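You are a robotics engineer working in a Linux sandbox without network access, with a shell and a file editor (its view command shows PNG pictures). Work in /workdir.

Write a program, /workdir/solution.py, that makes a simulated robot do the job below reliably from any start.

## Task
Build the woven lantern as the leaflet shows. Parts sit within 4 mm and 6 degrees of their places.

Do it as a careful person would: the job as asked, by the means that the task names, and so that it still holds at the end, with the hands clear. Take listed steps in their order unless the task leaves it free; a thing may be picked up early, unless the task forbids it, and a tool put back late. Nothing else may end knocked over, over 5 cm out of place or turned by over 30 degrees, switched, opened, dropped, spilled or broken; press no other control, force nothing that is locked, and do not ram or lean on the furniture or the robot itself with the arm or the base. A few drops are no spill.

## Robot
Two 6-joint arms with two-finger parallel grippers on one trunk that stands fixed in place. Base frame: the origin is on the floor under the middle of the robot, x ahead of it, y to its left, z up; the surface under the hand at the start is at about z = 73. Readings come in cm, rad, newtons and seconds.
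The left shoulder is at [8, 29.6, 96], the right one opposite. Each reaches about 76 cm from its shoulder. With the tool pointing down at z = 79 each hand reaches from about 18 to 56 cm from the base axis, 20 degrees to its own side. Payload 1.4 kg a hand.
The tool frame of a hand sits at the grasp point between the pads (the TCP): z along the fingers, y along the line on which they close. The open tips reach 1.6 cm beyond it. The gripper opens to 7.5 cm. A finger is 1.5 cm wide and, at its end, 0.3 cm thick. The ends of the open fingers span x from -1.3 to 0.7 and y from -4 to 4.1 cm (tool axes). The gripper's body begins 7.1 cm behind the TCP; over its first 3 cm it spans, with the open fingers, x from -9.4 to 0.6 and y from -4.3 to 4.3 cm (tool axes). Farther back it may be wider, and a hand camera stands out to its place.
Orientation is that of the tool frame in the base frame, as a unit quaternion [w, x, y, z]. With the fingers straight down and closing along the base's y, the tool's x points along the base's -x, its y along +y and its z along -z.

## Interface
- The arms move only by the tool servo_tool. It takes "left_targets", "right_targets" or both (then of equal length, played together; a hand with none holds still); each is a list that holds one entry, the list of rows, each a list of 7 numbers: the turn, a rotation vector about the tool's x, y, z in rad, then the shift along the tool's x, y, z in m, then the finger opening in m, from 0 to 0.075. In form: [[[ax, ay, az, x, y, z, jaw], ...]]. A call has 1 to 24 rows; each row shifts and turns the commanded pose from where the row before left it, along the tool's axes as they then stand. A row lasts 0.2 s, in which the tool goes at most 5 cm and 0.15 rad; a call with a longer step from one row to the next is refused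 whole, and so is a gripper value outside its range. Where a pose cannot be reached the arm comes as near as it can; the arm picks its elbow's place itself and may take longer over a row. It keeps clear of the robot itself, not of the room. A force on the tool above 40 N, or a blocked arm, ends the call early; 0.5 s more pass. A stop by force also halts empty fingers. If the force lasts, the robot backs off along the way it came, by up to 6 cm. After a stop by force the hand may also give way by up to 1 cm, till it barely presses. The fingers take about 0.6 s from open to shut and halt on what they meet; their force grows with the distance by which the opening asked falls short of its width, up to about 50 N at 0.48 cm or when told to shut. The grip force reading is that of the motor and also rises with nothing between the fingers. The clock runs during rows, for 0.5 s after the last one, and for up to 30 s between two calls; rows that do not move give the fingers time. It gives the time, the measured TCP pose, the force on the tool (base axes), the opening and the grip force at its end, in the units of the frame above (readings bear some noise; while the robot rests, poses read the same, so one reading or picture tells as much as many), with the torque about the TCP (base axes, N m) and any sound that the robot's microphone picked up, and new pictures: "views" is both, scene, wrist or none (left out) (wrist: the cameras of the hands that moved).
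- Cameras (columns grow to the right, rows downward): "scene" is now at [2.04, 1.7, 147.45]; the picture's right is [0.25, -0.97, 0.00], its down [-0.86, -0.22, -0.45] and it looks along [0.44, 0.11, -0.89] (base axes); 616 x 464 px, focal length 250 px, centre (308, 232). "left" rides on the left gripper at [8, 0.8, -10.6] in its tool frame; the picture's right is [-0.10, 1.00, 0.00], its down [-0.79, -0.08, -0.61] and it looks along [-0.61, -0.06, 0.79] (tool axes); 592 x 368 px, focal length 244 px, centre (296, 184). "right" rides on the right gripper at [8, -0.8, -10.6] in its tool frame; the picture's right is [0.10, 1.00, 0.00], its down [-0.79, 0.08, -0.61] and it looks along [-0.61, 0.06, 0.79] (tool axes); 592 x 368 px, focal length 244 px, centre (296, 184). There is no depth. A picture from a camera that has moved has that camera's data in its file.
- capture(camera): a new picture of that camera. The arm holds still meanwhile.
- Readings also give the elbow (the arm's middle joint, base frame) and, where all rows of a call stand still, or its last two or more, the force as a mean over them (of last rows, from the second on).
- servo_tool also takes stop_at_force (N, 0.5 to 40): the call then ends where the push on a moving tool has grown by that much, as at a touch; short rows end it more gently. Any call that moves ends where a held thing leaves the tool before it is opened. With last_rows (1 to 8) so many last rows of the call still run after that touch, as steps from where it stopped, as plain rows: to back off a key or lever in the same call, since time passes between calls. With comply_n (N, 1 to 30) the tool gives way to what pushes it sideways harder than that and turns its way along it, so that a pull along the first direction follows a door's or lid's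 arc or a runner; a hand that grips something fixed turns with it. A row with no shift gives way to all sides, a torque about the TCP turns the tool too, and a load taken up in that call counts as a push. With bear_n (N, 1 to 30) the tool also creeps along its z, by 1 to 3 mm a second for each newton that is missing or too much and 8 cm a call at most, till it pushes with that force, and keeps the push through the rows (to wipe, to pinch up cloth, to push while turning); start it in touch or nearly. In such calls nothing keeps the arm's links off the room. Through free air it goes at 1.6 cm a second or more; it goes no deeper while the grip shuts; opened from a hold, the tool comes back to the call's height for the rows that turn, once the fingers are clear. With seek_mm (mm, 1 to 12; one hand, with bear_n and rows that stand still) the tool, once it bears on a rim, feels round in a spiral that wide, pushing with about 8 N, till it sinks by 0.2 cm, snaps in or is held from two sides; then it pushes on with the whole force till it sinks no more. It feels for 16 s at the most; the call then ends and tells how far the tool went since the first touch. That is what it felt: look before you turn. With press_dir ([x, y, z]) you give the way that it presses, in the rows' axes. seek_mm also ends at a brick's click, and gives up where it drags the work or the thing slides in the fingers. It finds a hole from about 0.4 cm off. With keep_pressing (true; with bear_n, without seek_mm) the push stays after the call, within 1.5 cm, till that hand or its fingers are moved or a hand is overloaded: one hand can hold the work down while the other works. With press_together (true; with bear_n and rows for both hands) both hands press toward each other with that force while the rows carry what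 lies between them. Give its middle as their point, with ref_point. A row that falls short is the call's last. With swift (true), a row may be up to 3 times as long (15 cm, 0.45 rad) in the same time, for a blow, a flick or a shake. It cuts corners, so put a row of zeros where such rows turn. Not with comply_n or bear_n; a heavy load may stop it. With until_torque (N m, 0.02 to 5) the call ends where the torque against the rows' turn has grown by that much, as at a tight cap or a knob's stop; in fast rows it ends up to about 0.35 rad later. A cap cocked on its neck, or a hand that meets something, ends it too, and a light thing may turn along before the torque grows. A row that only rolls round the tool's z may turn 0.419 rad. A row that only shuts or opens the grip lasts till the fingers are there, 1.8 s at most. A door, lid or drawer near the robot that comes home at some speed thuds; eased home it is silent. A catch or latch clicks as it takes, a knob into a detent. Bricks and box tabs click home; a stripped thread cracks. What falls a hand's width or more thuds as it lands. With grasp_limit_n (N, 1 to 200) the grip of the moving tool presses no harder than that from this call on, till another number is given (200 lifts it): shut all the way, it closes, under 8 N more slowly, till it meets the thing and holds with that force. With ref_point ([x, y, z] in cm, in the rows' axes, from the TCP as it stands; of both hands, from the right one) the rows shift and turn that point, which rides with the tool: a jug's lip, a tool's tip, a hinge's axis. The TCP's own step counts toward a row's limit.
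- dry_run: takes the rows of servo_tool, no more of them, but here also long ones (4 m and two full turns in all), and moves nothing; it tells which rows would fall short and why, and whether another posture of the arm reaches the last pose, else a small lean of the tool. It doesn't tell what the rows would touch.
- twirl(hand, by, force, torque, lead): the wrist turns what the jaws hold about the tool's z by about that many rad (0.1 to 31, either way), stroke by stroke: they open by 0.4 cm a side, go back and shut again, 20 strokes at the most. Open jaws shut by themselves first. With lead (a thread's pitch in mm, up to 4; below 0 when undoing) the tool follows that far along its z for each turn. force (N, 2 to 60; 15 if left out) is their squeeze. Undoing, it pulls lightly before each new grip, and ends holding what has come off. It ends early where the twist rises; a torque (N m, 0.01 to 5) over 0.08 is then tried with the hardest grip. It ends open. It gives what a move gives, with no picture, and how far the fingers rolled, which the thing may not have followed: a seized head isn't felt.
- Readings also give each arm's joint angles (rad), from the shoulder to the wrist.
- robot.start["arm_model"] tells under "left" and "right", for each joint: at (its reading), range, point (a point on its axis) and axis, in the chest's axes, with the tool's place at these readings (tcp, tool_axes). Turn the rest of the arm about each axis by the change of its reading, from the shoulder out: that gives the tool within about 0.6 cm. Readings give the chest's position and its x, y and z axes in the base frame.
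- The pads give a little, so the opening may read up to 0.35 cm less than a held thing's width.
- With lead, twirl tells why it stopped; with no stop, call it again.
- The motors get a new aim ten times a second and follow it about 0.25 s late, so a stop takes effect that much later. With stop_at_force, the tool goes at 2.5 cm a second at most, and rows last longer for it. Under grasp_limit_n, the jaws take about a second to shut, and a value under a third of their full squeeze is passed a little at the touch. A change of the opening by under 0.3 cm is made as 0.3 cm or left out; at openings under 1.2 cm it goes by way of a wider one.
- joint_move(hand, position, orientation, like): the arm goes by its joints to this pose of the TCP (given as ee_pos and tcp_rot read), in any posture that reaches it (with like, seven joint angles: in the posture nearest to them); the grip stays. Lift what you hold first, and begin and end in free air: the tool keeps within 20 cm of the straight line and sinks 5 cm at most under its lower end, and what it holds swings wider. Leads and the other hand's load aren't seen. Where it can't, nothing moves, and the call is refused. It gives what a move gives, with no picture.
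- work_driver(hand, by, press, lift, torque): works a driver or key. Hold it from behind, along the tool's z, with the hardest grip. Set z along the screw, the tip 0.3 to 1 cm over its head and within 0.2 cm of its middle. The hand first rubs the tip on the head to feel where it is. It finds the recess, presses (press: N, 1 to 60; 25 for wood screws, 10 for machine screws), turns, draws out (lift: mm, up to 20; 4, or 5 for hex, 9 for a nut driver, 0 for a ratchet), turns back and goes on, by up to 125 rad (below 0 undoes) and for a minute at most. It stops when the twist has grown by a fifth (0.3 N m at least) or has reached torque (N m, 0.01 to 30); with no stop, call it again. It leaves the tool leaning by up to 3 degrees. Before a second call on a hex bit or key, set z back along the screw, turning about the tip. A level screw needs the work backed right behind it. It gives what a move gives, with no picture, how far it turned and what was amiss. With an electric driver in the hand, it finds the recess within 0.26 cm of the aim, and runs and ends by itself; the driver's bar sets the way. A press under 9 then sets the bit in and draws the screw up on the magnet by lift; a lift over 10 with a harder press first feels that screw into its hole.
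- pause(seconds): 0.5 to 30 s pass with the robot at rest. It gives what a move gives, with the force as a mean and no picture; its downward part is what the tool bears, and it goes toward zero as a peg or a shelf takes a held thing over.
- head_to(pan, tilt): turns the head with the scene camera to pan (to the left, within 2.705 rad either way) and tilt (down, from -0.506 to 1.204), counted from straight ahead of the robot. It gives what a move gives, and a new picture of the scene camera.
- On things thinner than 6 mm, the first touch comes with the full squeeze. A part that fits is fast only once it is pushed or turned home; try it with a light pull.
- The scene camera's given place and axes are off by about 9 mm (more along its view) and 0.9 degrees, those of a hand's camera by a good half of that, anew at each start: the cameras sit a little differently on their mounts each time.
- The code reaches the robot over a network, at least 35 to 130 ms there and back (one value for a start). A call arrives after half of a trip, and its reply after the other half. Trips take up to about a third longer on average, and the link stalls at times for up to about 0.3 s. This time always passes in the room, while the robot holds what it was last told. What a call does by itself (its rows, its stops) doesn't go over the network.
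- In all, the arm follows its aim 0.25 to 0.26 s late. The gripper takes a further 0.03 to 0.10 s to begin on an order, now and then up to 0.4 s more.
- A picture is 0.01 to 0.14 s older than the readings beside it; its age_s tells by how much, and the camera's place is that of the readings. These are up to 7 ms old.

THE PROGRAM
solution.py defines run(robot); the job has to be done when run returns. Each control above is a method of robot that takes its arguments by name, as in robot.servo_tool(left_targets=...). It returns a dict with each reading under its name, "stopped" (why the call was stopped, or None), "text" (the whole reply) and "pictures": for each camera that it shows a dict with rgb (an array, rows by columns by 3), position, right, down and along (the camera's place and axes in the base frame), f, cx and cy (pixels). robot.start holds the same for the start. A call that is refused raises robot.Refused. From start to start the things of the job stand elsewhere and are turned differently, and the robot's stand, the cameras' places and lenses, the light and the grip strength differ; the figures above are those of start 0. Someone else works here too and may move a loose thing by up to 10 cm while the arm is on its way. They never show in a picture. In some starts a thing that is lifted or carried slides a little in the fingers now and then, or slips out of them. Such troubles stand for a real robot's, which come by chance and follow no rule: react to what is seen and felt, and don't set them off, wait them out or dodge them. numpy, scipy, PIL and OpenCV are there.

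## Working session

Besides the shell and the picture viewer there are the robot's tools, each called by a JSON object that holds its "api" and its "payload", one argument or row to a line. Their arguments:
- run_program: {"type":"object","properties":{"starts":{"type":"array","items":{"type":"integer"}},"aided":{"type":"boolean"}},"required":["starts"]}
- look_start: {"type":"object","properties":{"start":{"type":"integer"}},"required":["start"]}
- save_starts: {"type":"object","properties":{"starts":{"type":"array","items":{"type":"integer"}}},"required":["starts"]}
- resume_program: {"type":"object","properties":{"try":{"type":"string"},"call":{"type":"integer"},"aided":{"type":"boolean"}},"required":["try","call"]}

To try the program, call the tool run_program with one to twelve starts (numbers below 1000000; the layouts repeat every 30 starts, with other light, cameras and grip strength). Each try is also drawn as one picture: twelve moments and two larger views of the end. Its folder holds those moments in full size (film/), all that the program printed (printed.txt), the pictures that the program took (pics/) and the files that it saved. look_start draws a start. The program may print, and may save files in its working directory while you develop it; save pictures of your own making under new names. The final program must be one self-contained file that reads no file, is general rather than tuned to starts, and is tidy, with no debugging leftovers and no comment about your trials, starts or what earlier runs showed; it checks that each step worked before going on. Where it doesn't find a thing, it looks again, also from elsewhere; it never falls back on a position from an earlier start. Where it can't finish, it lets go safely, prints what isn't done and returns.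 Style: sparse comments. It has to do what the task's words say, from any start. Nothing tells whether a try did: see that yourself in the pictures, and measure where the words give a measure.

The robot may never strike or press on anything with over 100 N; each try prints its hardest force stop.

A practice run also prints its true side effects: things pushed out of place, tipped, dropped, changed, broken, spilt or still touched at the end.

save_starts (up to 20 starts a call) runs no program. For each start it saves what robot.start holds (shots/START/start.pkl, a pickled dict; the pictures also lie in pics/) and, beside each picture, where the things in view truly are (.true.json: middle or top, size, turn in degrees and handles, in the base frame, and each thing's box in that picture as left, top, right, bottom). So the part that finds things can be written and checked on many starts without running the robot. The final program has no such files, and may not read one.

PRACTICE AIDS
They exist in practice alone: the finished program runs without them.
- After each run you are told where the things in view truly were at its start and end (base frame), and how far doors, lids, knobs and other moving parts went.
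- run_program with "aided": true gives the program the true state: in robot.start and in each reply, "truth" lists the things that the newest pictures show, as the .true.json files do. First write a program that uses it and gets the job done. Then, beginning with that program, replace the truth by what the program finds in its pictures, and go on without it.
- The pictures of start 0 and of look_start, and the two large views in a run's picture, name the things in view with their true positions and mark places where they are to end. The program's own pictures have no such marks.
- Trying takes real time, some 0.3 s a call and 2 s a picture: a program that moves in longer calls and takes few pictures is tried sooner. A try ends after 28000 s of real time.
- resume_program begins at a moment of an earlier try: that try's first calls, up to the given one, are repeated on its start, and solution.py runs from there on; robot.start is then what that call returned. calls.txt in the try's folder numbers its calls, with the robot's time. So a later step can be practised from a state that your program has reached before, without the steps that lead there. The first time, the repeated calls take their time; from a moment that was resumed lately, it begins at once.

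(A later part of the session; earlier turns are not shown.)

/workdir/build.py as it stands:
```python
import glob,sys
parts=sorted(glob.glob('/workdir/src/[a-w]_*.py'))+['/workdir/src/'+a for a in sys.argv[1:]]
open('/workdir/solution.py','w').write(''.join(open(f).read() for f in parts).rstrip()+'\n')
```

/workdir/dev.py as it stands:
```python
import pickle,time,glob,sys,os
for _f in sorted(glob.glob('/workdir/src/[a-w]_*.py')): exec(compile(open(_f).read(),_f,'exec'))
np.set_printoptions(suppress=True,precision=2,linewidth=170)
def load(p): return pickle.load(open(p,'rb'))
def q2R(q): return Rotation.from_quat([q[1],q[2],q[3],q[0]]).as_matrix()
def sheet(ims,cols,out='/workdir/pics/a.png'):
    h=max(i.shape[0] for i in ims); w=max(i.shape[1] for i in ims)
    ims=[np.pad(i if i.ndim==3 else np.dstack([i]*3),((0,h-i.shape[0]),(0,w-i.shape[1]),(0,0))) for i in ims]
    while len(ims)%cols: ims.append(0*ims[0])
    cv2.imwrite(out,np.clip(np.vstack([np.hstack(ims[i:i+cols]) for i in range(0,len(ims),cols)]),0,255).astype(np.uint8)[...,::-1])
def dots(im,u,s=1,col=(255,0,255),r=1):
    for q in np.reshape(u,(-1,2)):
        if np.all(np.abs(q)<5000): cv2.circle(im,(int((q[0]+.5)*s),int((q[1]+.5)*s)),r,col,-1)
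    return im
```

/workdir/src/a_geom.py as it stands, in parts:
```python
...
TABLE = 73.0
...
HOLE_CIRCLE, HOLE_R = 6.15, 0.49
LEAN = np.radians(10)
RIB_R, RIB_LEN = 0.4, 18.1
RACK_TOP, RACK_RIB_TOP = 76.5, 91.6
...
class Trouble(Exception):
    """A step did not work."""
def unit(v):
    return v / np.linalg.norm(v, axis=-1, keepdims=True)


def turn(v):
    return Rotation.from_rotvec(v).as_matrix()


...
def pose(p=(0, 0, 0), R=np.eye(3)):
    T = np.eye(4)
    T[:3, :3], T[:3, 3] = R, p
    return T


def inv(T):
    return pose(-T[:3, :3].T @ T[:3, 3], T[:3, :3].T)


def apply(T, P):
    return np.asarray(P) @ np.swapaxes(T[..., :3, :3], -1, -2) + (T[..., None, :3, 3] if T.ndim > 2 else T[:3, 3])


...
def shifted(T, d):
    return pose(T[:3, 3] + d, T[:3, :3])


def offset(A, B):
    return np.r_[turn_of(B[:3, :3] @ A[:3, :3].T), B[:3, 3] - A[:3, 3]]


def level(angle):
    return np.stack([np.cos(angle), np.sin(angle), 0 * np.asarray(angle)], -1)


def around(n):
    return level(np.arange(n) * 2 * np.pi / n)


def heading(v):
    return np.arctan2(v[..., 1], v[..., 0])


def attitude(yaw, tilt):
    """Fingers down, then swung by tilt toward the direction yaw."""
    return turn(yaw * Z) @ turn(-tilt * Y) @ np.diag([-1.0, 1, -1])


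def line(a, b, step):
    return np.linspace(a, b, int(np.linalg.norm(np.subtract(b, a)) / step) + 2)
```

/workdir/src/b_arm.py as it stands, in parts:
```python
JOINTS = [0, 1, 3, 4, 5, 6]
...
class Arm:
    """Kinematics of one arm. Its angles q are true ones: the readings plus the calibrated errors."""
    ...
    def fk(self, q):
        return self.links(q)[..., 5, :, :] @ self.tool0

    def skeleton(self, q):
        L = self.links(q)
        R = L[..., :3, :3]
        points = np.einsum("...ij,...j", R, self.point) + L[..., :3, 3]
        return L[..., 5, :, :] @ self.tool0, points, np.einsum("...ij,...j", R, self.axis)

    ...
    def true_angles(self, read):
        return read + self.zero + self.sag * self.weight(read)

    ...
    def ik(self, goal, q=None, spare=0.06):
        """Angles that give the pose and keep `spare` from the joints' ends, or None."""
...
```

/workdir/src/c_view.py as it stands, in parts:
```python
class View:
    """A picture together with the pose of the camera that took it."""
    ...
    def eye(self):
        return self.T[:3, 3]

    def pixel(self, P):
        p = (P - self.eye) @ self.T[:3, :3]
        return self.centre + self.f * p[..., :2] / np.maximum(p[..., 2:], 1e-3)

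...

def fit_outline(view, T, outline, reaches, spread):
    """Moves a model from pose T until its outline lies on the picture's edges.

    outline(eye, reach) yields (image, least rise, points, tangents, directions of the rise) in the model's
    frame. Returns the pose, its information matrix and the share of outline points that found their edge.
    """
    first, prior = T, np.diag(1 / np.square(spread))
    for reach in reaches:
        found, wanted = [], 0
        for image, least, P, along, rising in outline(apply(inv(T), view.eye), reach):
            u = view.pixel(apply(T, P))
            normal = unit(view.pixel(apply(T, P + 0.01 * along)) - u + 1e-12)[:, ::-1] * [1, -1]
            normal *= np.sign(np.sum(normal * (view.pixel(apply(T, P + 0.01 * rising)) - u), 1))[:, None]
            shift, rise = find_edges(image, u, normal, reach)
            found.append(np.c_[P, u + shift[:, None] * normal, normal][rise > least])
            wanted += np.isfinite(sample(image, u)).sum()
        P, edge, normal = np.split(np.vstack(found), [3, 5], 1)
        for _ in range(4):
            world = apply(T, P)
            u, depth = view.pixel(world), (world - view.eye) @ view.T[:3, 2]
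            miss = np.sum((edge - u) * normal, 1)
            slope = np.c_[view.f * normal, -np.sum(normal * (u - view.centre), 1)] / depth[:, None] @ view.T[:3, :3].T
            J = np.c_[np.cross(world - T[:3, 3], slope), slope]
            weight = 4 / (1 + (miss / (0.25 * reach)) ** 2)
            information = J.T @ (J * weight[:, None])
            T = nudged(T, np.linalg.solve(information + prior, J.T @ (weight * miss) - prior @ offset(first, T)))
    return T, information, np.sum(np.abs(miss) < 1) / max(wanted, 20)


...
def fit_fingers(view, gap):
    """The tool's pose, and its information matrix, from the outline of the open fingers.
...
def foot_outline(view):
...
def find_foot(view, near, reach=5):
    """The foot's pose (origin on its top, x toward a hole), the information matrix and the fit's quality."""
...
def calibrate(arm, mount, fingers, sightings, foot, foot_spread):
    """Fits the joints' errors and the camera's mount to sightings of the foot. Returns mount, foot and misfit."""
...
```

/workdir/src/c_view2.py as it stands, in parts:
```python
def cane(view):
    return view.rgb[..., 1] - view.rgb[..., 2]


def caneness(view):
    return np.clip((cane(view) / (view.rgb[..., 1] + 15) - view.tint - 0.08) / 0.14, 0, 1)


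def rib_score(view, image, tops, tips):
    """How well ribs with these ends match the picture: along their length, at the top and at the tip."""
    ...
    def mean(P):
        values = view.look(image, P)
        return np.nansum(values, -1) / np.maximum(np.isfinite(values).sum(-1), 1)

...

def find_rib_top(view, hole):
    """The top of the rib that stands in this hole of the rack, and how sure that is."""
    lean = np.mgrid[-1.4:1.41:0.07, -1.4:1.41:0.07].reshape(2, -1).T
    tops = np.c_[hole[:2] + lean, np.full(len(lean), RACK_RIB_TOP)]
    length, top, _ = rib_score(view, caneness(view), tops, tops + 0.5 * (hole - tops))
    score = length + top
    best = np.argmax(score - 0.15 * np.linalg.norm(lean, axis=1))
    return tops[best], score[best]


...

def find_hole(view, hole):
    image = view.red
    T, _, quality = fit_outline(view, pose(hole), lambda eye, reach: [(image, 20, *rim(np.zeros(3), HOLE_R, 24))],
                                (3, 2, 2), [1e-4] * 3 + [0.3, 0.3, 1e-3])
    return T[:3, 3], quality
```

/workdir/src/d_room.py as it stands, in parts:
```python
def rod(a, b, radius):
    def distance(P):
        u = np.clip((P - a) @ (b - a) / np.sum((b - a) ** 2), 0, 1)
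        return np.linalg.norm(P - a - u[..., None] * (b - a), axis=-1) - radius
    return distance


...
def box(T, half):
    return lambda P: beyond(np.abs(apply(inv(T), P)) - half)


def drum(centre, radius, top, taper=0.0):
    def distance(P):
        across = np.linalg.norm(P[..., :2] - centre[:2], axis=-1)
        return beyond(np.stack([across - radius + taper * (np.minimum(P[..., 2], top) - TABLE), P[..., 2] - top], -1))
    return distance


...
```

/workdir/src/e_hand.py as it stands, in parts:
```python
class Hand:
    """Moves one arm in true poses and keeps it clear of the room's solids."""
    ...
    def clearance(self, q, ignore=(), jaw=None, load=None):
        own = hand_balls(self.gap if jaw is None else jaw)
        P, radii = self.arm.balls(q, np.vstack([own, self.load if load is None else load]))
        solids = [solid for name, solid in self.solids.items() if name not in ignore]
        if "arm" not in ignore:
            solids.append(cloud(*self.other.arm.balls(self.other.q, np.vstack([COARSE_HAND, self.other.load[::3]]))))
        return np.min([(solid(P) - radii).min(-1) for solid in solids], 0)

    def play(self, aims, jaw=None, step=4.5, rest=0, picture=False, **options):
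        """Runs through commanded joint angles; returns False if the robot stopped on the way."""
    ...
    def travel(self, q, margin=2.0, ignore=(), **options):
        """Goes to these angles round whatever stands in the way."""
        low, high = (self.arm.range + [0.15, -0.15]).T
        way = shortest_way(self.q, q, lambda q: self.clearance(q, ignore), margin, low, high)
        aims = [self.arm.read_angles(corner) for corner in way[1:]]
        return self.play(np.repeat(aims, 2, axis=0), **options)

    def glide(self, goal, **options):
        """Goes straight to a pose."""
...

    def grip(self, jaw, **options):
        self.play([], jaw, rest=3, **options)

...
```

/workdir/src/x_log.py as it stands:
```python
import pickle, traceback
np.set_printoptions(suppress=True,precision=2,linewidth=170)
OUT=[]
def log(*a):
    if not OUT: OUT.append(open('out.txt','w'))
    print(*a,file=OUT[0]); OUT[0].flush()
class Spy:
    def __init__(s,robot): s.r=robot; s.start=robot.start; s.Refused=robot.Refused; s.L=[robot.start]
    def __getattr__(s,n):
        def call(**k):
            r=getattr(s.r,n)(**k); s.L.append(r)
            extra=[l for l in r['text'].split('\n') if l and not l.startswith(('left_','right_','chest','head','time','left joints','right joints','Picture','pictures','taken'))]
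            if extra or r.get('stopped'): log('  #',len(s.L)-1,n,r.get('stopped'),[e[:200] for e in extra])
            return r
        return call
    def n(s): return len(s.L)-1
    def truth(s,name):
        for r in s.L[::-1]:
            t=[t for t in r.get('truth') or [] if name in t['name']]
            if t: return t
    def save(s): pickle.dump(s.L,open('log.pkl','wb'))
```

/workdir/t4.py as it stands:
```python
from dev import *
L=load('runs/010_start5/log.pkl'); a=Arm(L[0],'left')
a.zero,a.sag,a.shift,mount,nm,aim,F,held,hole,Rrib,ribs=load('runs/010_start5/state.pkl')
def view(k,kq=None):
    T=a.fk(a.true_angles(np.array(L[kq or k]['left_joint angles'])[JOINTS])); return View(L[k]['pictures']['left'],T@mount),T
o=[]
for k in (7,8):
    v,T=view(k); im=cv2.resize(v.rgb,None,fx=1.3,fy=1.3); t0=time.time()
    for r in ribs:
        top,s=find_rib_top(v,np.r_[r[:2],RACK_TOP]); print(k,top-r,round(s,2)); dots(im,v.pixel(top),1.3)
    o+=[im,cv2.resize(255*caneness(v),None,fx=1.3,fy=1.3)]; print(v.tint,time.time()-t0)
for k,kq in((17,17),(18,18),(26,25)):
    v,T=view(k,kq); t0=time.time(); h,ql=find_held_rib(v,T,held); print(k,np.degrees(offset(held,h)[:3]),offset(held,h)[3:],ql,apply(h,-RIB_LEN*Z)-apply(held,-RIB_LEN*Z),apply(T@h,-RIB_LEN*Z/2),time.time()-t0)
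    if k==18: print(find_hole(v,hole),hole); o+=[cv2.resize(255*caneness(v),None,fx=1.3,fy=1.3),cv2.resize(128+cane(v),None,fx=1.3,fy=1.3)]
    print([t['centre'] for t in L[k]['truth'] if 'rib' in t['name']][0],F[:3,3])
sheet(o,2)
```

View /workdir/pics/a.png

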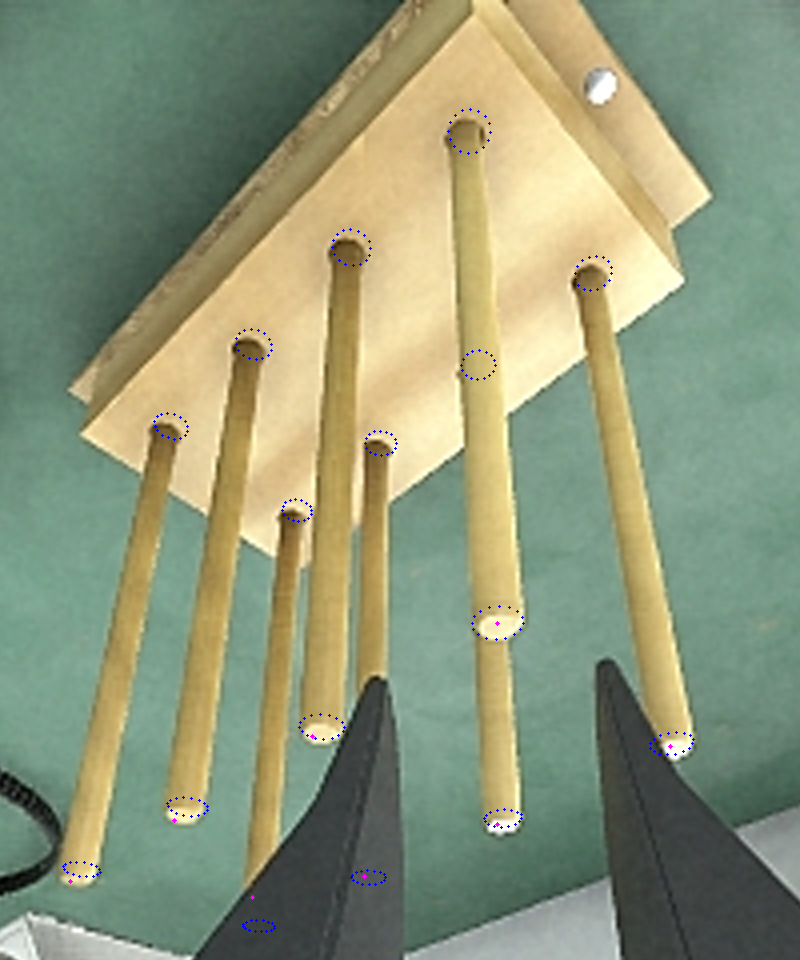

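```bash
cd /workdir; python3 - <<'EOF'
s=open('src/c_view2.py').read()
a=s.index("def find_rib_top"); b=s.index("def find_hole")
s=s[:a]+'''def rib_outline(view, shown):
    """The outline of a rib whose origin is its tip, from `shown` cm above the tip upward."""
    image = cane(view)

    def outline(eye, reach):
        face = unit(eye * [1, 1, 0])
        side, out = np.cross(Z, face), level(heading(face) + np.linspace(-0.8, 0.8, 7))
        axis = np.linspace(shown + 0.6, RIB_LEN - 2.5, 30)[:, None] * Z
        for s in (-1, 1):
            yield image, 8, axis + s * RIB_R * side, Z + 0 * axis, -s * side + 0 * axis
        yield view.rgb[..., 2], 12, (RIB_R - 0.07) * out + RIB_LEN * Z, np.cross(Z, out), Z + 0 * out
        if shown == 0:
            yield image, 8, (RIB_R - 0.03) * out + 0.1 * Z, np.cross(Z, out), Z + 0 * out
    return outline


def upright(tip, top, like=np.eye(3)):
    """The pose of a rib from its ends, turned as little as may be from the axes `like`."""
    up = unit(top - tip)
    axis = np.cross(like[:, 2], up)
    return pose(tip, turn(unit(axis + 1e-12) * np.arctan2(np.linalg.norm(axis), like[:, 2] @ up)) @ like)


def find_racked_rib(view, tip):
    """The pose of the rib whose tip is at the bottom of this hole of the rack, and how sure that is."""
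    lean = np.mgrid[-1.4:1.41:0.07, -1.4:1.41:0.07].reshape(2, -1).T
    tops = tip + np.c_[lean, np.full(len(lean), RIB_LEN)]
    length, top, _ = rib_score(view, caneness(view), tops, (tops + tip) / 2)
    best = np.argmax(length + top - 0.3 * np.linalg.norm(lean, axis=1))
    T = fit_outline(view, upright(tip, tops[best]), rib_outline(view, 5), (4, 3, 2), [0.02] * 3 + [0.1, 0.1, 0.01])[0]
    return T, min(length[best] + top[best], 2 * length[best] + 0.5)


def find_held_rib(view, tool, held):
    """The rib's pose in the tool frame, looked for round the pose `held`, and the fit's quality."""
    swing, slide, across = np.mgrid[-0.3:0.3:0.008, -1.6:1.61:0.1, -0.02:0.021:0.008].reshape(3, -1)
    up = Rotation.from_rotvec(np.c_[across, swing, 0 * swing]).apply(held[:3, 2])
    tops = apply(held, (RIB_LEN - 1) * Z) + (1 + slide[:, None]) * up
    length, top, tip = rib_score(view, caneness(view), apply(tool, tops), apply(tool, tops - RIB_LEN * up))
    best = np.argmax(length + top + tip - 0.5 * np.abs(swing) - 0.1 * np.abs(slide))
    guess = tool @ upright(tops[best] - RIB_LEN * up[best], tops[best], held[:3, :3])
    T, _, quality = fit_outline(view, guess, rib_outline(view, 0), (3, 2, 2), [0.03] * 3 + [0.5] * 3, (RIB_LEN - 1) * Z, 0.1)
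    return inv(tool) @ T, min(quality, tip[best])


'''+s[b:]
s=s.replace('''T, _, quality = fit_outline(view, guess, rib_outline(view, 0), (3, 2, 2), [0.03] * 3 + [0.5] * 3, (RIB_LEN - 1) * Z, 0.1)''','''T, _, quality = fit_outline(view, guess, rib_outline(view, 0), (3, 2, 2), [0.02] * 3 + [0.05] * 3, (RIB_LEN - 1) * Z)''')
open('src/c_view2.py','w').write(s)
s=open('src/c_view.py').read()
s=s.replace("def fit_outline(view, T, outline, reaches, spread):","def fit_outline(view, T, outline, reaches, spread, pivot=np.zeros(3)):")
s=s.replace("""    first, prior = T, np.diag(1 / np.square(spread))
""","""    T = T @ pose(pivot)
    first, prior = T, np.diag(1 / np.square(spread))
""")
s=s.replace("""outline(apply(inv(T), view.eye), reach):
""","""outline(apply(inv(T), view.eye) + pivot, reach):
            P = P - pivot
""")
s=s.replace("    return T, information, np.sum","    return T @ pose(-pivot), information, np.sum")
s=s.replace("""    frame. Returns the pose, its information matrix and the share of outline points that found their edge.
""","""    frame; spread is how far it may turn about its pivot and shift. Returns the pose, its information matrix
    and the share of outline points that found their edge.
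""")
open('src/c_view.py','w').write(s)
s=open('t4.py').read()
s=s.replace("top,s=find_rib_top(v,np.r_[r[:2],RACK_TOP]);","T,s=find_racked_rib(v,r-RIB_LEN*Z); top=apply(T,RIB_LEN*Z);").replace("def view","held=held@pose(-RIB_LEN*Z)\ndef view")
s=s.replace("apply(h,-RIB_LEN*Z)-apply(held,-RIB_LEN*Z)","apply(h,RIB_LEN*Z)-apply(held,RIB_LEN*Z)").replace("-RIB_LEN*Z/2","RIB_LEN*Z/2")
open('t4.py','w').write(s)
EOF
python3 t4.py; cat > t5.py <<'EOF'
from dev import *
a=Arm(load('shots/0/start.pkl'),'left')
for tilt in (10,15,20,23,26,30,35):
    print(tilt,[max([r for r in np.arange(30,70,0.5) if a.ik(pose([6+r,30,z],attitude(0,np.radians(tilt)))) is not None]+[0]) for z in (80,90.5,93,95,98)])
EOF
python3 t5.py
```

```text
7 [ 0.08  0.06 -0.  ] 1.68
7 [ 0.07 -0.02 -0.  ] 1.39
7 [ 0.08 -0.14 -0.  ] 1.78
7 [ 0.09 -0.2  -0.  ] 1.73
7 [ 0.11  0.03 -0.  ] 1.94
7 [ 0.15 -0.04 -0.  ] 1.76
7 [ 0.17 -0.14 -0.  ] 1.96
7 [ 0.21 -0.28 -0.  ] 1.91
0.11954375 0.2609684467315674
8 [ 0.1  -0.06 -0.  ] 1.64
8 [ 0.13 -0.18 -0.  ] 1.5
8 [ 0.14 -0.39 -0.01] 1.94
8 [ 0.21 -0.67 -0.01] 1.86
8 [ 0.21 -0.09 -0.  ] 1.94
8 [ 0.28 -0.25 -0.  ] 1.65
8 [-0.43  0.36 -0.01] 0.34
8 [-1.06  1.36 -0.09] 1.5
0.1185254 0.22479009628295898
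17 [ 0.03  1.29 -0.02] [ 0.28  0.05 -0.19] 0.5945945945945946 [-0.11  0.06 -0.05] [40.59  3.5  87.33] 0.23670315742492676
[40.5, 3.3, 87.3] [44.9  18.92 75.  ]
18 [-0.03 -0.52 -0.  ] [-0.2   0.06 -0.06] 0.816727618376414 [-0.05  0.05 -0.12] [48.91 19.35 86.86] 0.21195387840270996
(array([51.23, 19.61, 75.  ]), np.float64(1.0)) [51.02 19.55 75.  ]
[48.6, 19.1, 86.9] [44.9  18.92 75.  ]
26 [-0.07 -0.47  0.02] [-0.19  0.08 -0.07] 0.7907371098796526 [-0.05  0.05 -0.12] [49.36 19.36 84.64] 0.21734929084777832
[49.1, 19.2, 84.6] [44.9  18.92 75.  ]
10 [np.float64(52.5), np.float64(49.5), np.float64(48.5), np.float64(47.0), np.float64(44.5)]
15 [np.float64(54.5), np.float64(52.0), np.float64(50.5), np.float64(49.5), np.float64(47.5)]
20 [np.float64(57.0), np.float64(54.0), np.float64(53.0), np.float64(52.0), np.float64(50.5)]
23 [np.float64(58.0), np.float64(55.5), np.float64(54.5), np.float64(53.5), np.float64(52.0)]
26 [np.float64(59.5), np.float64(56.5), np.float64(55.5), np.float64(55.0), np.float64(53.0)]
30 [np.float64(61.0), np.float64(58.5), np.float64(57.5), np.float64(56.5), np.float64(55.0)]
35 [np.float64(63.0), np.float64(61.0), np.float64(60.0), np.float64(59.0), np.float64(57.5)]
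```

```bash
cd /workdir; python3 - <<'EOF'
s=open('src/e_hand.py').read()
s=s.replace('''    def grip(self, jaw, **options):''','''    def nudge(self, step, **options):
        """Moves the command by a small turn about the TCP and a shift."""
        T, P, A = self.arm.skeleton(self.q)
        J = np.r_[A.T, np.cross(A, T[:3, 3] - P).T] * [[20], [20], [20], [1], [1], [1]]
        dq = np.linalg.solve(J.T @ J + 0.5 * np.eye(6), J.T @ (step * [20, 20, 20, 1, 1, 1]))
        return self.play([self.aim + dq], **options)

    def correction(self, goal, point):
        """The step that brings a point of the tool to its place in the goal; its attitude matters less."""
        T = self.T
        spin = offset(T, goal)[:3]
        spin *= max(0, 1 - 0.006 / (np.linalg.norm(spin) + 1e-9))
        return np.r_[spin, apply(goal, point) - apply(T, point) - np.cross(spin, T[:3, :3] @ point)]

    def settle(self, goal, within=0.2, point=np.zeros(3), tries=4):
        for _ in range(tries):
            if np.linalg.norm(apply(goal, point) - apply(self.T, point)) < within:
                break
            self.nudge(0.8 * self.correction(goal, point))

    def judge(self, poses, ignore=(), jaw=None, load=None):
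        """The least clearance over these poses, or None if one is out of reach."""
        qs = [None]
        for T in poses:
            qs.append(self.arm.ik(T, qs[-1]))
            if qs[-1] is None:
                return None
        return self.clearance(np.array(qs[1:]), ignore, jaw, load).min()

    def choose(self, options, enough, ignore=(), jaw=None, load=None):
        """From (cost, poses, result) options, the result with the best clearance less cost, and that clearance."""
        best = -np.inf, None, -np.inf
        for cost, poses, result in sorted(options, key=lambda option: option[0]):
            if enough - cost <= best[0]:
                break
            room = self.judge(poses, ignore, jaw, load)
            if room is not None and min(room, enough) - cost > best[0]:
                best = min(room, enough) - cost, result, room
        return best[1:]

    def go(self, goal, **options):
        q = self.arm.ik(goal)
        if q is None:
            raise Trouble("a pose is out of reach")
        return self.travel(q, **options)

    def grip(self, jaw, **options):''')
open('src/e_hand.py','w').write(s)
EOF
cat > src/g_ribs.py <<'EOF'
def rib_balls(held):
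    return np.c_[apply(held, line(0 * Z, RIB_LEN * Z, 0.75)), np.full(26, RIB_R)]


class Ribs:
    """The steps that carry the ribs from the rack to the foot."""

    def top_grip(self):
        """The rib's pose in the left tool frame: slanted, but so that the camera sees its tip and the hole."""
        camera = View(self.robot.start["pictures"]["left"], self.left.mount)
        for slant in np.radians(np.arange(22, 10, -0.5)):
            R = attitude(0, slant).T
            held = pose(np.array([-0.2, 0, 0.3]) - (RIB_LEN - 1.1) * R[:, 2], R)
            if camera.pixel(apply(held, -2.2 * Z))[1] > 11:
                break
        return held

    def rack_options(self, hand, rib, held):
        bearing = hand.arm.bearing(rib[:3, 3])
        for yaw in np.radians([0, 12, -12, 25, -25, 40, -40]):
            grip = pose(rib[:3, 3], rib[:3, :3] @ turn((bearing + yaw) * Z))
            lifted = grip @ pose(4 * Z, turn(-0.04 * Y))
            poses = [T @ inv(held) for T in (grip @ pose(3.5 * Z, turn(-0.03 * Y)), grip, lifted)]
            yield 0.6 * abs(yaw), poses, poses

    def draw_rib(self, slot):
        """Takes a rib by its top with the left hand; returns its pose in the tool frame."""
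        hand, held, name = self.left, self.top_grip(), ("rack", slot)
        plan = lambda rib: hand.choose(self.rack_options(hand, rib, held), 1.2, [name], 2.8)[0]
        poses = plan(pose(self.slots[slot]))
        if poses is None:
            return None
        hand.go(poses[0], jaw=2.8, picture=True)
        rib, sure = find_racked_rib(hand.view(), self.slots[slot])
        self.note("rack", slot, apply(rib, RIB_LEN * Z) - self.slots[slot], sure)
        if sure < 0.9:
            raise Trouble("a rib is not in its place in the rack")
        _, grip, lifted = plan(rib) or poses
        hand.glide(grip, step=1.5)
        hand.settle(grip, 0.15)
        hand.grip(0)
        if not 0.4 < hand.gap < 1:
            hand.grip(2.8)
            hand.glide(poses[0])
            raise Trouble("the fingers missed a rib")
        held = shifted(held, (inv(hand.T) @ grip)[:3, 3] * [1, 0, 1])
        del self.solids[name]
        hand.glide(lifted, step=1.2)
        hand.load = rib_balls(held)
        return held

    def hole_pose(self, number, lean):
        out = self.foot[:3, :3] @ around(8)[number]
        return pose(self.foot[:3, 3] + HOLE_CIRCLE * out, turn(lean * np.cross(out, Z)))

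    def plant_rib(self, held, number):
        hand = self.left
        for attempt in range(8):
            hole = self.hole_pose(number, LEAN - 0.015)
            bearing = hand.arm.bearing(hole[:3, 3])
            options = []
            for yaw in np.radians(np.arange(-60, 61, 10)):
                R = hole[:3, :3] @ turn((bearing + yaw) * Z)
                options.append((0.5 * abs(yaw), [pose(hole[:3, 3] + d * R[:, 2], R) @ inv(held) for d in (2.4, 0, -1.5)], R))
            R, room = hand.choose(options, 0.7, ["foot", "table"], 1.4, np.zeros((0, 4)))
            if R is None:
                raise Trouble("a hole of the foot is out of reach")
            up, mouth = R[:, 2], hole[:3, 3]
            at = lambda height: pose(mouth + height * up, R) @ inv(held)
            hand.go(at(2.2), margin=1.5, rest=1, picture=True)
            if hand.gap < 0.3:
                raise Trouble("a rib has slipped out")
            view = hand.view()
            held, sure = find_held_rib(view, hand.T, held)
            mouth, quality = find_hole(view, mouth)
            self.note("over", number, room, mouth - hole[:3, 3], quality, held[:3, 3], apply(held, RIB_LEN * Z), sure)
            hand.load, tip = rib_balls(held), held[:3, 3]
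            hand.glide(at(0.5), step=1)
            hand.settle(at(0.5), 0.09, tip, 8)
            depth = self.press_in(at, tip, mouth, up)
            if depth > 1:
                break
            hand.glide(at(2.2), step=1)
        else:
            raise Trouble("a rib does not go into its hole")
        hand.play([hand.aim + 0.7 * (hand.read - hand.aim)])
        hand.grip(1.5)
        hand.load = np.zeros((0, 4))
        hand.glide(shifted(hand.T, 3.4 * up), step=1.2)
        rest = self.hole_pose(number, LEAN + 0.025)
        self.solids["rib", number] = rod(apply(rest, 0 * Z), apply(rest, (RIB_LEN - 1.9) * Z), RIB_R + 0.1)

    def press_in(self, at, tip, mouth, up):
        """Lowers the rib in short steps until it is held up; returns how deep its tip has got."""
        hand = self.left
        height = asked = (apply(hand.T, tip) - mouth) @ up
        while height - asked < 0.6 and asked > -2.6:
            step = 0.6 * hand.correction(at(height), tip) * (height > -0.3)
            hand.nudge(step - np.r_[0, 0, 0, 0.45 * up])
            height, asked = (apply(hand.T, tip) - mouth) @ up, asked - 0.45
            self.note("   in", round(asked, 2), round(height, 2), (apply(hand.T, tip) - mouth - height * up), hand.force)
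        return -height


EOF
cat > src/y_e4.py <<'EOF'
class Exp(Ribs):
    def note(s,*a): log(s.robot.n(),*a)
    def __init__(s,robot):
        s.robot=robot; s.solids=solids={'table':lambda P:P[...,2]-TABLE,'plate':box(pose([0,0,84.7]),[15,42,2.8])}
        s.left,s.right=L,R=Hand(robot,'left',solids),Hand(robot,'right',solids); L.other,R.other=R,L
    def setup(s):
        robot,L,R,solids=s.robot,s.left,s.right,s.solids
        s.slots=[np.r_[t['centre'][:2],73.5] for t in robot.truth('rib')]
        t=robot.truth('foot')[0]; F=pose([*t['centre'][:2],75],turn(np.radians(t['yaw'])*Z)); s.foot=F; s.build()
        R.go(pose([20,-45,100],attitude(-0.8,0)))
        v=View(robot.start['pictures']['left'],L.nominal_mount); fg=fit_fingers(v,L.gap); L.mount=inv(fg[0])@L.nominal_mount; S=[]
        b=L.arm.bearing(F[:3,3])
        for dy,tilt,d in((0,0,17),(0.7,0.35,14),(0,0.6,16),(-0.7,0.35,14),(0,0.25,12)):
            Rm=attitude(b+dy,tilt); q=L.arm.ik(pose(F[:3,3]-Rm@[-2,0,d],Rm))
            if q is None or L.clearance(q)<2.5: log('skip',dy,tilt); continue
            L.travel(q,rest=1,picture=True); v=L.view(); T,I,ql=find_foot(v,F[:3,3]); S.append((L.read,v.T,T,I))
        L.mount,s.foot,mis=calibrate(L.arm,L.nominal_mount,fg,S,F,[0.02,1,1]); log('zero',np.degrees(L.arm.zero),offset(F,s.foot),mis)
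        s.D=s.foot@inv(F); s.slots=[apply(s.D,p) for p in s.slots]; s.build()
    def build(s):
        for i,r in enumerate(s.slots): s.solids['rack',i]=rod(r,r+17.7*Z,0.4)
        s.solids['foot']=drum(s.foot[:3,3],8,76.1); s.solids['block']=box(pose([*np.mean(s.slots,0)[:2],74]),[5,10,2.5])
    def dump(s,name):
        d={k:v for k,v in s.__dict__.items() if k in('foot','slots','D')}
        for h in(s.left,s.right): d[h.side]={k:v for k,v in h.__dict__.items() if k not in('robot','solids','other','reply')}; d[h.side]['arm']=h.arm.__dict__
        pickle.dump(d,open(name,'wb'))
def run(robot):
    robot=Spy(robot)
    try: main(robot)
    except Exception: log(traceback.format_exc())
    robot.save()
def main(robot):
    J=Exp(robot); J.setup(); sh=J.left.arm.point[0]
    slots=sorted(range(8),key=lambda i:np.linalg.norm((J.slots[i]-sh)[:2]))
    holes=sorted(range(8),key=lambda k:-np.linalg.norm((J.hole_pose(k,0)[:3,3]-sh)[:2]))
    for i,k in zip(slots,holes):
        held=J.draw_rib(i); J.plant_rib(held,k)
    log(robot.n(),'done'); J.dump('state.pkl')
    for t in robot.truth('rib'): log(t['centre'],t['tilt'],t['foot_top_z'])
EOF
python3 build.py x_log.py y_e4.py
```

```text
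(no output)
```

{"api": "run_program", "payload": {
  "starts": [0],
  "aided": true
}}

```text
start 0: the program ran to its end; ended at 380 s after 317 calls; force stops 0; side effects: none; picture: runs/012_start0/film.png
truly, at the start (base frame, cm): drilled lantern foot middle [28.8, 28.0, 74.5], turned 21.0 degrees; battery candle middle [59.8, -0.4, 76.3], turned -155.0 degrees; cane rib middle [40.5, 8.3, 82.5], turned 90.0 degrees; cane rib middle [40.5, 4.1, 82.5], turned 90.0 degrees; cane rib middle [40.5, -0.1, 82.5], turned 90.0 degrees; cane rib middle [40.5, -4.3, 82.5], turned 90.0 degrees; cane rib middle [45.5, 8.3, 82.5], turned 90.0 degrees; cane rib middle [45.5, 4.1, 82.5], turned 90.0 degrees; cane rib middle [45.5, -0.1, 82.5], turned 90.0 degrees; cane rib middle [45.5, -4.3, 82.5], turned 90.0 degrees; wide openwork band middle [41.4, 50.1, 74.5], turned -93.0 degrees; striped lantern band middle [29.6, -22.0, 74.5], turned -35.0 degrees; narrow openwork band middle [59.6, 63.4, 74.5], turned 109.0 degrees; red lantern band middle [26.9, 50.8, 74.5], turned 85.0 degrees; black lantern crown middle [30.4, 5.5, 74.3], turned 91.0 degrees; leaflet middle [67.7, 28.3, 86.3], turned -82.0 degrees
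truly, at the end (base frame, cm): drilled lantern foot middle [28.8, 28.0, 74.5], turned 21.0 degrees; battery candle middle [59.8, -0.4, 76.3], turned -155.0 degrees; cane rib middle [33.1, 26.6, 82.5], turned 122.0 degrees; cane rib middle [33.0, 29.5, 82.5], turned 122.0 degrees; cane rib middle [30.8, 32.1, 82.5], turned 137.0 degrees; cane rib middle [24.4, 41.8, 73.4], turned 128.0 degrees; cane rib middle [30.8, 23.9, 82.5], turned 100.0 degrees; cane rib middle [27.3, 23.6, 82.5], turned 131.0 degrees; cane rib middle [23.7, 25.9, 75.6], turned -110.0 degrees; cane rib middle [24.4, 33.3, 75.6], turned 85.0 degrees; black lantern band middle [29.3, 68.8, 74.5], turned -123.0 degrees; wide openwork band middle [41.4, 50.1, 74.5], turned -93.0 degrees; striped lantern band middle [29.6, -22.0, 74.5], turned -35.0 degrees; narrow openwork band middle [59.6, 63.4, 74.5], turned 109.0 degrees; red lantern band middle [26.9, 50.8, 74.5], turned 85.0 degrees; black lantern crown middle [30.4, 5.5, 74.3], turned 91.0 degrees
```

```bash
cd /workdir; grep -v "   in" runs/012_start0/out.txt | cut -c1-170; grep "   in" runs/012_start0/out.txt | sed -n '1,14p'; ls runs/012_start0/pics/*.png | xargs -n1 basename | tr '\n' ' '
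```

```text
skip 0 0.6
  # 4 servo_tool None ["left hand out of reach, approached as far as the arm can: row 4 (row 4: the arm would meet the robot's body; short by 0.9 cm and 0.122 rad)"]
  # 5 servo_tool None ["left hand out of reach, approached as far as the arm can: row 1 (row 1: the arm would meet the robot's body; short by 0.8 cm and 0.105 rad)"]
zero [-0.02 -0.26  0.04 -0.33  0.51 -1.12] [ 0.    0.   -0.    0.16 -0.1   0.  ] 0.24385856200745906
6 rack 0 [ 0.32 -0.19 18.1 ] 1.6020128230253854
11 over 7 7.900410360927858 [0.2  0.04 0.  ] 1.0 [ 5.79 -0.06 16.23] [-0.57 -0.02 -0.71] 0.9314546932776769
27 rack 1 [ 0.53 -0.31 18.09] 1.949850856947402
32 over 0 0.7337771058980357 [0.15 0.24 0.  ] 1.0 [ 5.59 -0.06 16.19] [-0.6  -0.03 -0.81] 0.9459459459459459
46 rack 4 [ 0.55 -0.13 18.09] 1.9331571881969771
51 over 6 0.7769138608383636 [ 0.31 -0.08  0.  ] 1.0 [ 6.25  0.04 15.95] [-0.6  -0.04 -0.8 ] 0.8003074278434117
58 over 6 0.7454854369577094 [ 0.19 -0.    0.  ] 0.75 [ 7.07 -0.08 15.5 ] [-0.72 -0.02 -0.84] 0.9118507504463196
76 rack 2 [ 0.54 -0.41 18.09] 1.9342025834775995
81 over 1 0.7462935344362401 [0.07 0.29 0.  ] 1.0 [ 5.49 -0.05 16.21] [-0.62 -0.03 -0.83] 0.9324324324324325
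97 rack 5 [ 0.61 -0.31 18.09] 1.9131018339054813
102 over 5 0.7216737444013842 [0.05 0.03 0.  ] 1.0 [ 5.54 -0.04 16.21] [-0.68 -0.04 -0.79] 0.7702702702702703
116 rack 3 [ 0.54 -0.58 18.08] 1.9377422680457435
121 over 2 0.6409935625730016 [-0.16  0.31  0.  ] 1.0 [ 6.09 -0.02 15.35] [-0.74 -0.05 -1.41] 0.6683868169784546
128 over 2 0.6232637235428545 [-0.1   0.28  0.  ] 0.875 [ 7.33  0.01 14.78] [-0.83 -0.04 -1.38] 0.7297297297297297
135 over 2 0.6534015800307947 [0. 0. 0.] 0.0 [ 8.12  0.1  14.23] [-0.92 -0.05 -1.45] 0.9230769230769231
143 over 2 0.667662611309089 [0. 0. 0.] 0.0 [ 8.44  0.13 13.99] [-0.93 -0.06 -1.5 ] 0.9841269841269841
152 over 2 0.6564157732544017 [0. 0. 0.] 0.0 [ 8.76  0.13 13.75] [-0.95 -0.06 -1.52] 0.9841269841269841
161 over 2 0.6540710310383145 [0. 0. 0.] 0.0 [ 8.91 -0.02 13.65] [-0.94 -0.04 -1.54] 0.8688524590163934
172 over 2 0.6264725533718861 [0. 0. 0.] 0.0 [ 7.98  0.02 14.14] [-0.9  -0.05 -1.63] 0.6417910447761194
183 over 2 0.700553595203978 [0. 0. 0.] 0.0 [ 8.36 -0.2  14.26] [-0.75 -0.02 -1.37] 0.5
196 rack 6 [ 0.64 -0.45 18.08] 2.0
201 over 4 0.72803633260412 [ 0.06 -0.05  0.  ] 1.0 [ 6.67  0.02 15.86] [-0.6  -0.02 -0.72] 0.581081081081081
211 over 4 0.7501626984526321 [ 0.13  0.2  -0.  ] 0.25 [ 7.55 -0.23 15.28] [-0.76 -0.01 -0.8 ] 0.7638888888888888
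224 over 4 0.8087759511312821 [0. 0. 0.] 0.0 [ 7.76 -0.25 15.04] [-0.82  0.01 -0.9 ] 0.6417910447761194
231 over 4 0.7668480594155386 [0. 0. 0.] 0.0 [ 8.31 -0.09 14.68] [-0.86 -0.01 -0.93] 0.6307692307692307
242 over 4 0.8059969633358764 [0. 0. 0.] 0.0 [ 8.47 -0.18 14.44] [-0.88 -0.01 -1.05] 0.53125
262 rack 7 [ 0.87 -0.66 18.07] 1.9873034668465457
267 over 3 0.6004861256173525 [-0.03  0.21  0.  ] 1.0 [ 6.79 -0.02 15.09] [-0.82 -0.01 -1.33] 0.7297297297297297
275 over 3 0.43647120782940196 [0.01 0.17 0.  ] 0.5 [ 7.6  -0.02 14.58] [-0.96 -0.02 -1.37] 0.7941176470588235
281 over 3 0.3264061006147859 [0. 0. 0.] 0.0 [ 8.14 -0.03 14.16] [-1.02 -0.02 -1.46] 0.9846153846153847
290 over 3 0.32741767222810114 [0. 0. 0.] 0.0 [ 8.88 -0.06 13.62] [-1.08 -0.01 -1.49] 0.9180327868852459
301 over 3 0.34401822273175575 [0. 0. 0.] 0.0 [ 8.77 -0.18 13.63] [-1.08  0.03 -1.56] 0.6721311475409836
317 done
[33.1, 26.6, 82.5] 13 [73.6, 91.4]
[33.0, 29.5, 82.5] 13 [73.6, 91.4]
[30.8, 32.1, 82.5] 12 [73.5, 91.5]
[24.4, 41.8, 73.4] 90 [72.9, 73.9]
[30.8, 23.9, 82.5] 13 [73.6, 91.4]
[27.3, 23.6, 82.5] 12 [73.6, 91.4]
[23.7, 25.9, 75.6] 90 [75.0, 76.1]
[24.4, 33.3, 75.6] 90 [75.0, 76.2]
17    in 0.01 0.17 [ 0.08 -0.    0.01] [-0.1 -0.2  0.6]
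18    in -0.44 -0.3 [0.01 0.01 0.  ] [0.3 0.5 1. ]
19    in -0.89 -0.8 [ 0.04 -0.06  0.01] [0.5 0.3 0.5]
20    in -1.34 -1.22 [0.08 0.02 0.01] [0.1 0.4 0.2]
21    in -1.79 -1.57 [0.09 0.1  0.01] [-0.6 -0.4  1.2]
22    in -2.24 -1.73 [ 0.8  -0.05  0.12] [-1.5  1.   9.6]
23    in -2.69 -1.85 [ 1.96 -0.15  0.3 ] [-3.4  1.7 15.5]
36    in 0.03 0.17 [0.   0.04 0.  ] [-0.2 -0.4  1.3]
37    in -0.42 -0.3 [ 0.1  -0.05  0.01] [0.8 0.3 1. ]
38    in -0.87 -0.78 [ 0.08 -0.03  0.01] [0.8 0.3 0.1]
39    in -1.32 -1.16 [ 0.12 -0.04  0.01] [-0.7 -1.1  0.1]
40    in -1.77 -1.7 [ 0.06 -0.05  0.01] [-0.1 -0.4  0.1]
41    in -2.22 -1.79 [ 1.04 -0.09  0.15] [-2.3 -0.4 10.2]
42    in -2.67 -1.87 [ 2.25 -0.1   0.33] [-1.4 -0.2 15.1]
000_left.png 000_right.png 000_scene.png 002_left.png 004_left.png 005_left.png 006_left.png 007_left.png 014_left.png 033_left.png 039_left.png 056_left.png 062_left.png 071_left.png 092_left.png 098_left.png 117_left.png 123_left.png 139_left.png 145_left.png 153_left.png 161_left.png 170_left.png 180_left.png 190_left.png 202_left.png 214_left.png 228_left.png 233_left.png 244_left.png 258_left.png 266_left.png 277_left.png 299_left.png 304_left.png 313_left.png 319_left.png 329_left.png 340_left.png 
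```

```bash
cd /workdir; grep -E "^(5[1-9]|12[1-8]|20[1-9]|21[01]|26[7-9]|27[0-5]) " runs/012_start0/out.txt | cut -c1-130; cat > t5.py <<'EOF'
from dev import *
L=load('runs/012_start0/log.pkl'); S=load('runs/012_start0/state.pkl'); a=Arm(L[0],'left'); a.__dict__.update(S['left']['arm']); mount=S['left']['mount']
def view(k):
    T=a.fk(a.true_angles(np.array(L[k]['left_joint angles'])[JOINTS])); return View(L[k]['pictures']['left'],T@mount),T
o=[]
for k in (11,32,51,81,102,121,201,267):
    v,T=view(k); F,I,q=fit_outline(v,S['foot'],foot_outline(v),(5,3,2,2),[0.05]*3+[1]*3); d=offset(S['foot'],F); print(k,np.degrees(d[:3]),d[3:],round(q,2))
    o.append(cv2.resize(v.rgb[:230,180:420],None,fx=1.6,fy=1.6))
sheet(o,4)
EOF
python3 t5.py
```

```text
51 over 6 0.7769138608383636 [ 0.31 -0.08  0.  ] 1.0 [ 6.25  0.04 15.95] [-0.6  -0.04 -0.8 ] 0.8003074278434117
54    in -0.02 0.06 [-0.1   0.01 -0.01] [0.  1.4 0.2]
55    in -0.47 -0.25 [ 0.16 -0.12  0.03] [-0.1  1.3  5. ]
56    in -0.92 -0.3 [ 1.44 -0.41  0.14] [-2.4  1.3 12.5]
58 over 6 0.7454854369577094 [ 0.19 -0.    0.  ] 0.75 [ 7.07 -0.08 15.5 ] [-0.72 -0.02 -0.84] 0.9118507504463196
121 over 2 0.6409935625730016 [-0.16  0.31  0.  ] 1.0 [ 6.09 -0.02 15.35] [-0.74 -0.05 -1.41] 0.6683868169784546
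124    in 0.04 0.13 [0.12 0.05 0.  ] [ 0.5 -0.3  0.8]
125    in -0.41 -0.04 [0.43 0.26 0.01] [ 0.3 -2.8 14.2]
126    in -0.86 -0.18 [1.21 0.91 0.07] [ 0.6 -1.9 19. ]
128 over 2 0.6232637235428545 [-0.1   0.28  0.  ] 0.875 [ 7.33  0.01 14.78] [-0.83 -0.04 -1.38] 0.7297297297297297
201 over 4 0.72803633260412 [ 0.06 -0.05  0.  ] 1.0 [ 6.67  0.02 15.86] [-0.6  -0.02 -0.72] 0.581081081081081
206    in 0.03 0.21 [ 0.17 -0.01 -0.02] [0.3 0.6 0.1]
207    in -0.42 -0.28 [ 0.07  0.01 -0.01] [ 1.3 -0.6  0.9]
208    in -0.87 -0.34 [ 1.27 -0.41 -0.17] [ 1.5  0.9 14. ]
209    in -1.32 -0.3 [ 2.72 -1.1  -0.35] [ 2.4 -0.2 16.7]
211 over 4 0.7501626984526321 [ 0.13  0.2  -0.  ] 0.25 [ 7.55 -0.23 15.28] [-0.76 -0.01 -0.8 ] 0.7638888888888888
267 over 3 0.6004861256173525 [-0.03  0.21  0.  ] 1.0 [ 6.79 -0.02 15.09] [-0.82 -0.01 -1.33] 0.7297297297297297
271    in 0.03 0.19 [-0.01  0.05  0.  ] [-1.1  0.1  3.8]
272    in -0.42 0.13 [ 0.35  0.24 -0.04] [-0.5 -2.  18.6]
273    in -0.87 -0.07 [ 1.22  0.79 -0.13] [ 0.5 -1.3 20.2]
275 over 3 0.43647120782940196 [0.01 0.17 0.  ] 0.5 [ 7.6  -0.02 14.58] [-0.96 -0.02 -1.37] 0.7941176470588235
11 [ 0.02  1.34 -0.48] [ 0.32  0.09 -0.06] 0.96
32 [-1.59  1.09 -1.48] [ 0.22  0.38 -0.06] 0.87
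51 [ 0.71 -0.21  0.72] [ 0.26 -0.09  0.02] 0.85
81 [-0.23  0.38 -0.09] [ 0.09  0.29 -0.01] 0.77
102 [ 0.03  0.14 -0.03] [ 0.07  0.05 -0.02] 0.81
121 [-1.35 -0.46 -0.57] [-0.15  0.4  -0.07] 0.71
201 [ 0.23 -0.38  0.33] [ 0.08 -0.04 -0.04] 0.76
267 [ 0.09  0.06 -0.09] [-0.02  0.19 -0.  ] 0.73
```

View /workdir/pics/a.png

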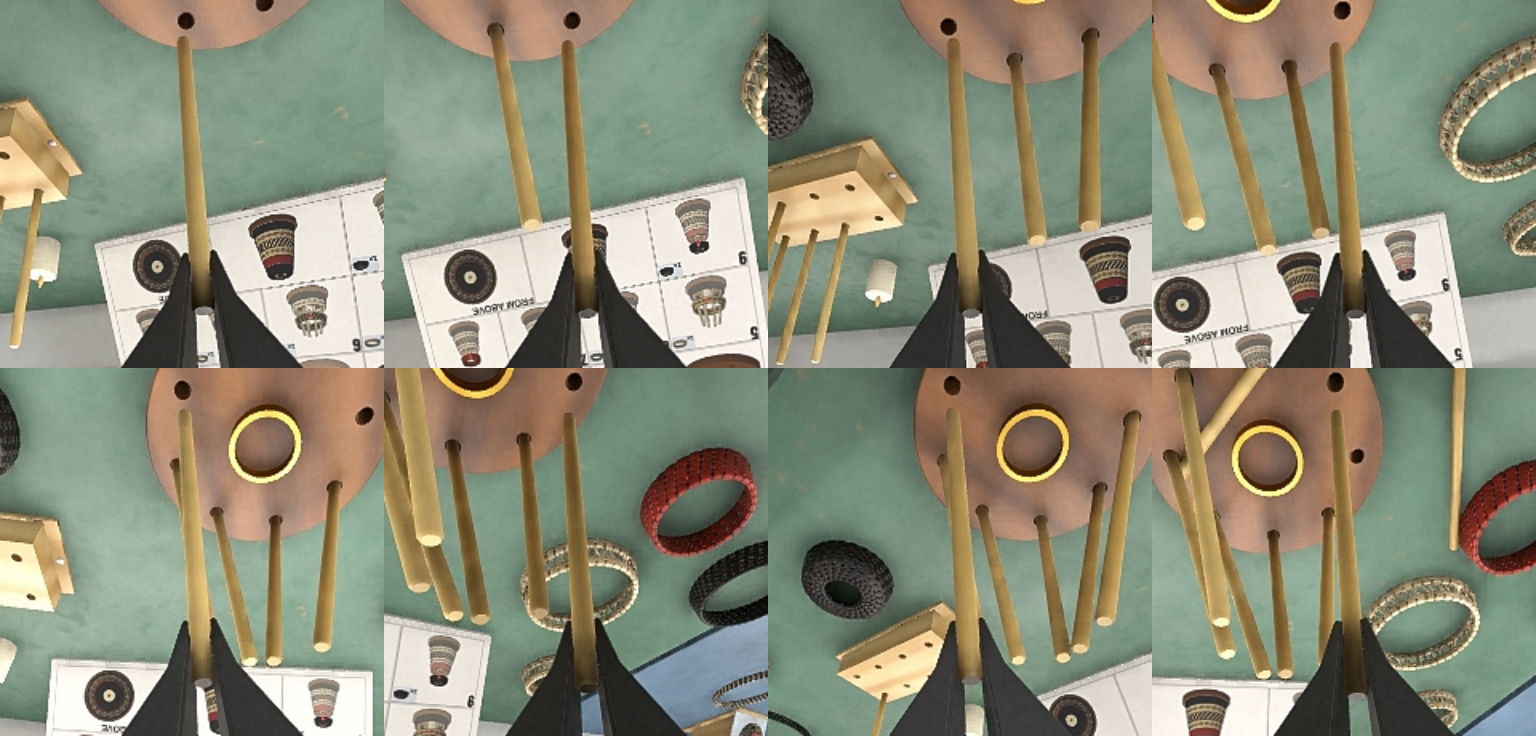

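```bash
cd /workdir; cat > t5.py <<'EOF'
from dev import *
L=load('runs/012_start0/log.pkl'); o=[]
for k in (11,51,81,102,121,201,267):
    im=L[k]['pictures']['left']['rgb'].astype(np.float32)[165:215,282:312]; o.append(cv2.resize(255*(im/255)**0.55,None,fx=7,fy=7,interpolation=cv2.INTER_NEAREST))
for k in (11,51,81,102,121,201,267):
    im=L[k]['pictures']['left']['rgb'].astype(np.float32)[165:215,282:312]; o.append(cv2.resize(400*(im[...,1]-im[...,2])/(im[...,1]+4),None,fx=7,fy=7,interpolation=cv2.INTER_NEAREST))
sheet(o,7)
for k in (51,121):
    print(L[k]['pictures']['left']['rgb'][184:206,296:301].mean(1).astype(int).T); print(L[k]['pictures']['left']['rgb'][8:32:2,292:296].mean(1).astype(int).T)
EOF
python3 t5.py
```

```text
[[52 52 51 50 51 50 49 51 50 50 46 54 58 54 56 57 55 56 58 57 59 58]
 [46 46 46 44 46 46 45 46 46 48 44 53 55 52 54 54 54 54 56 56 58 56]
 [37 38 38 38 39 39 37 39 41 43 38 48 53 52 53 53 52 53 55 54 56 55]]
[[165 175  30  25  29  33  38 175 133 128 127 122]
 [121 135  12  11  14  17  16 139  96  93  90  89]
 [ 95 109   5   5   5   6   4 116  66  56  53  53]]
[[54 54 53 51 48 49 48 45 45 44 45 43 43 43 42 45 40 38 36 35 36 36]
 [45 45 45 43 41 42 41 39 38 38 39 37 38 37 38 40 39 36 36 35 38 37]
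 [31 31 31 30 28 29 29 28 28 27 28 28 29 29 30 35 35 34 35 35 38 38]]
[[103 109 134 172 164 162 158 157 155 153 112 108]
 [ 71  76  96 127 119 117 115 113 112 112  76  76]
 [ 51  55  71  98  89  89  87  87  86  85  47  45]]
```

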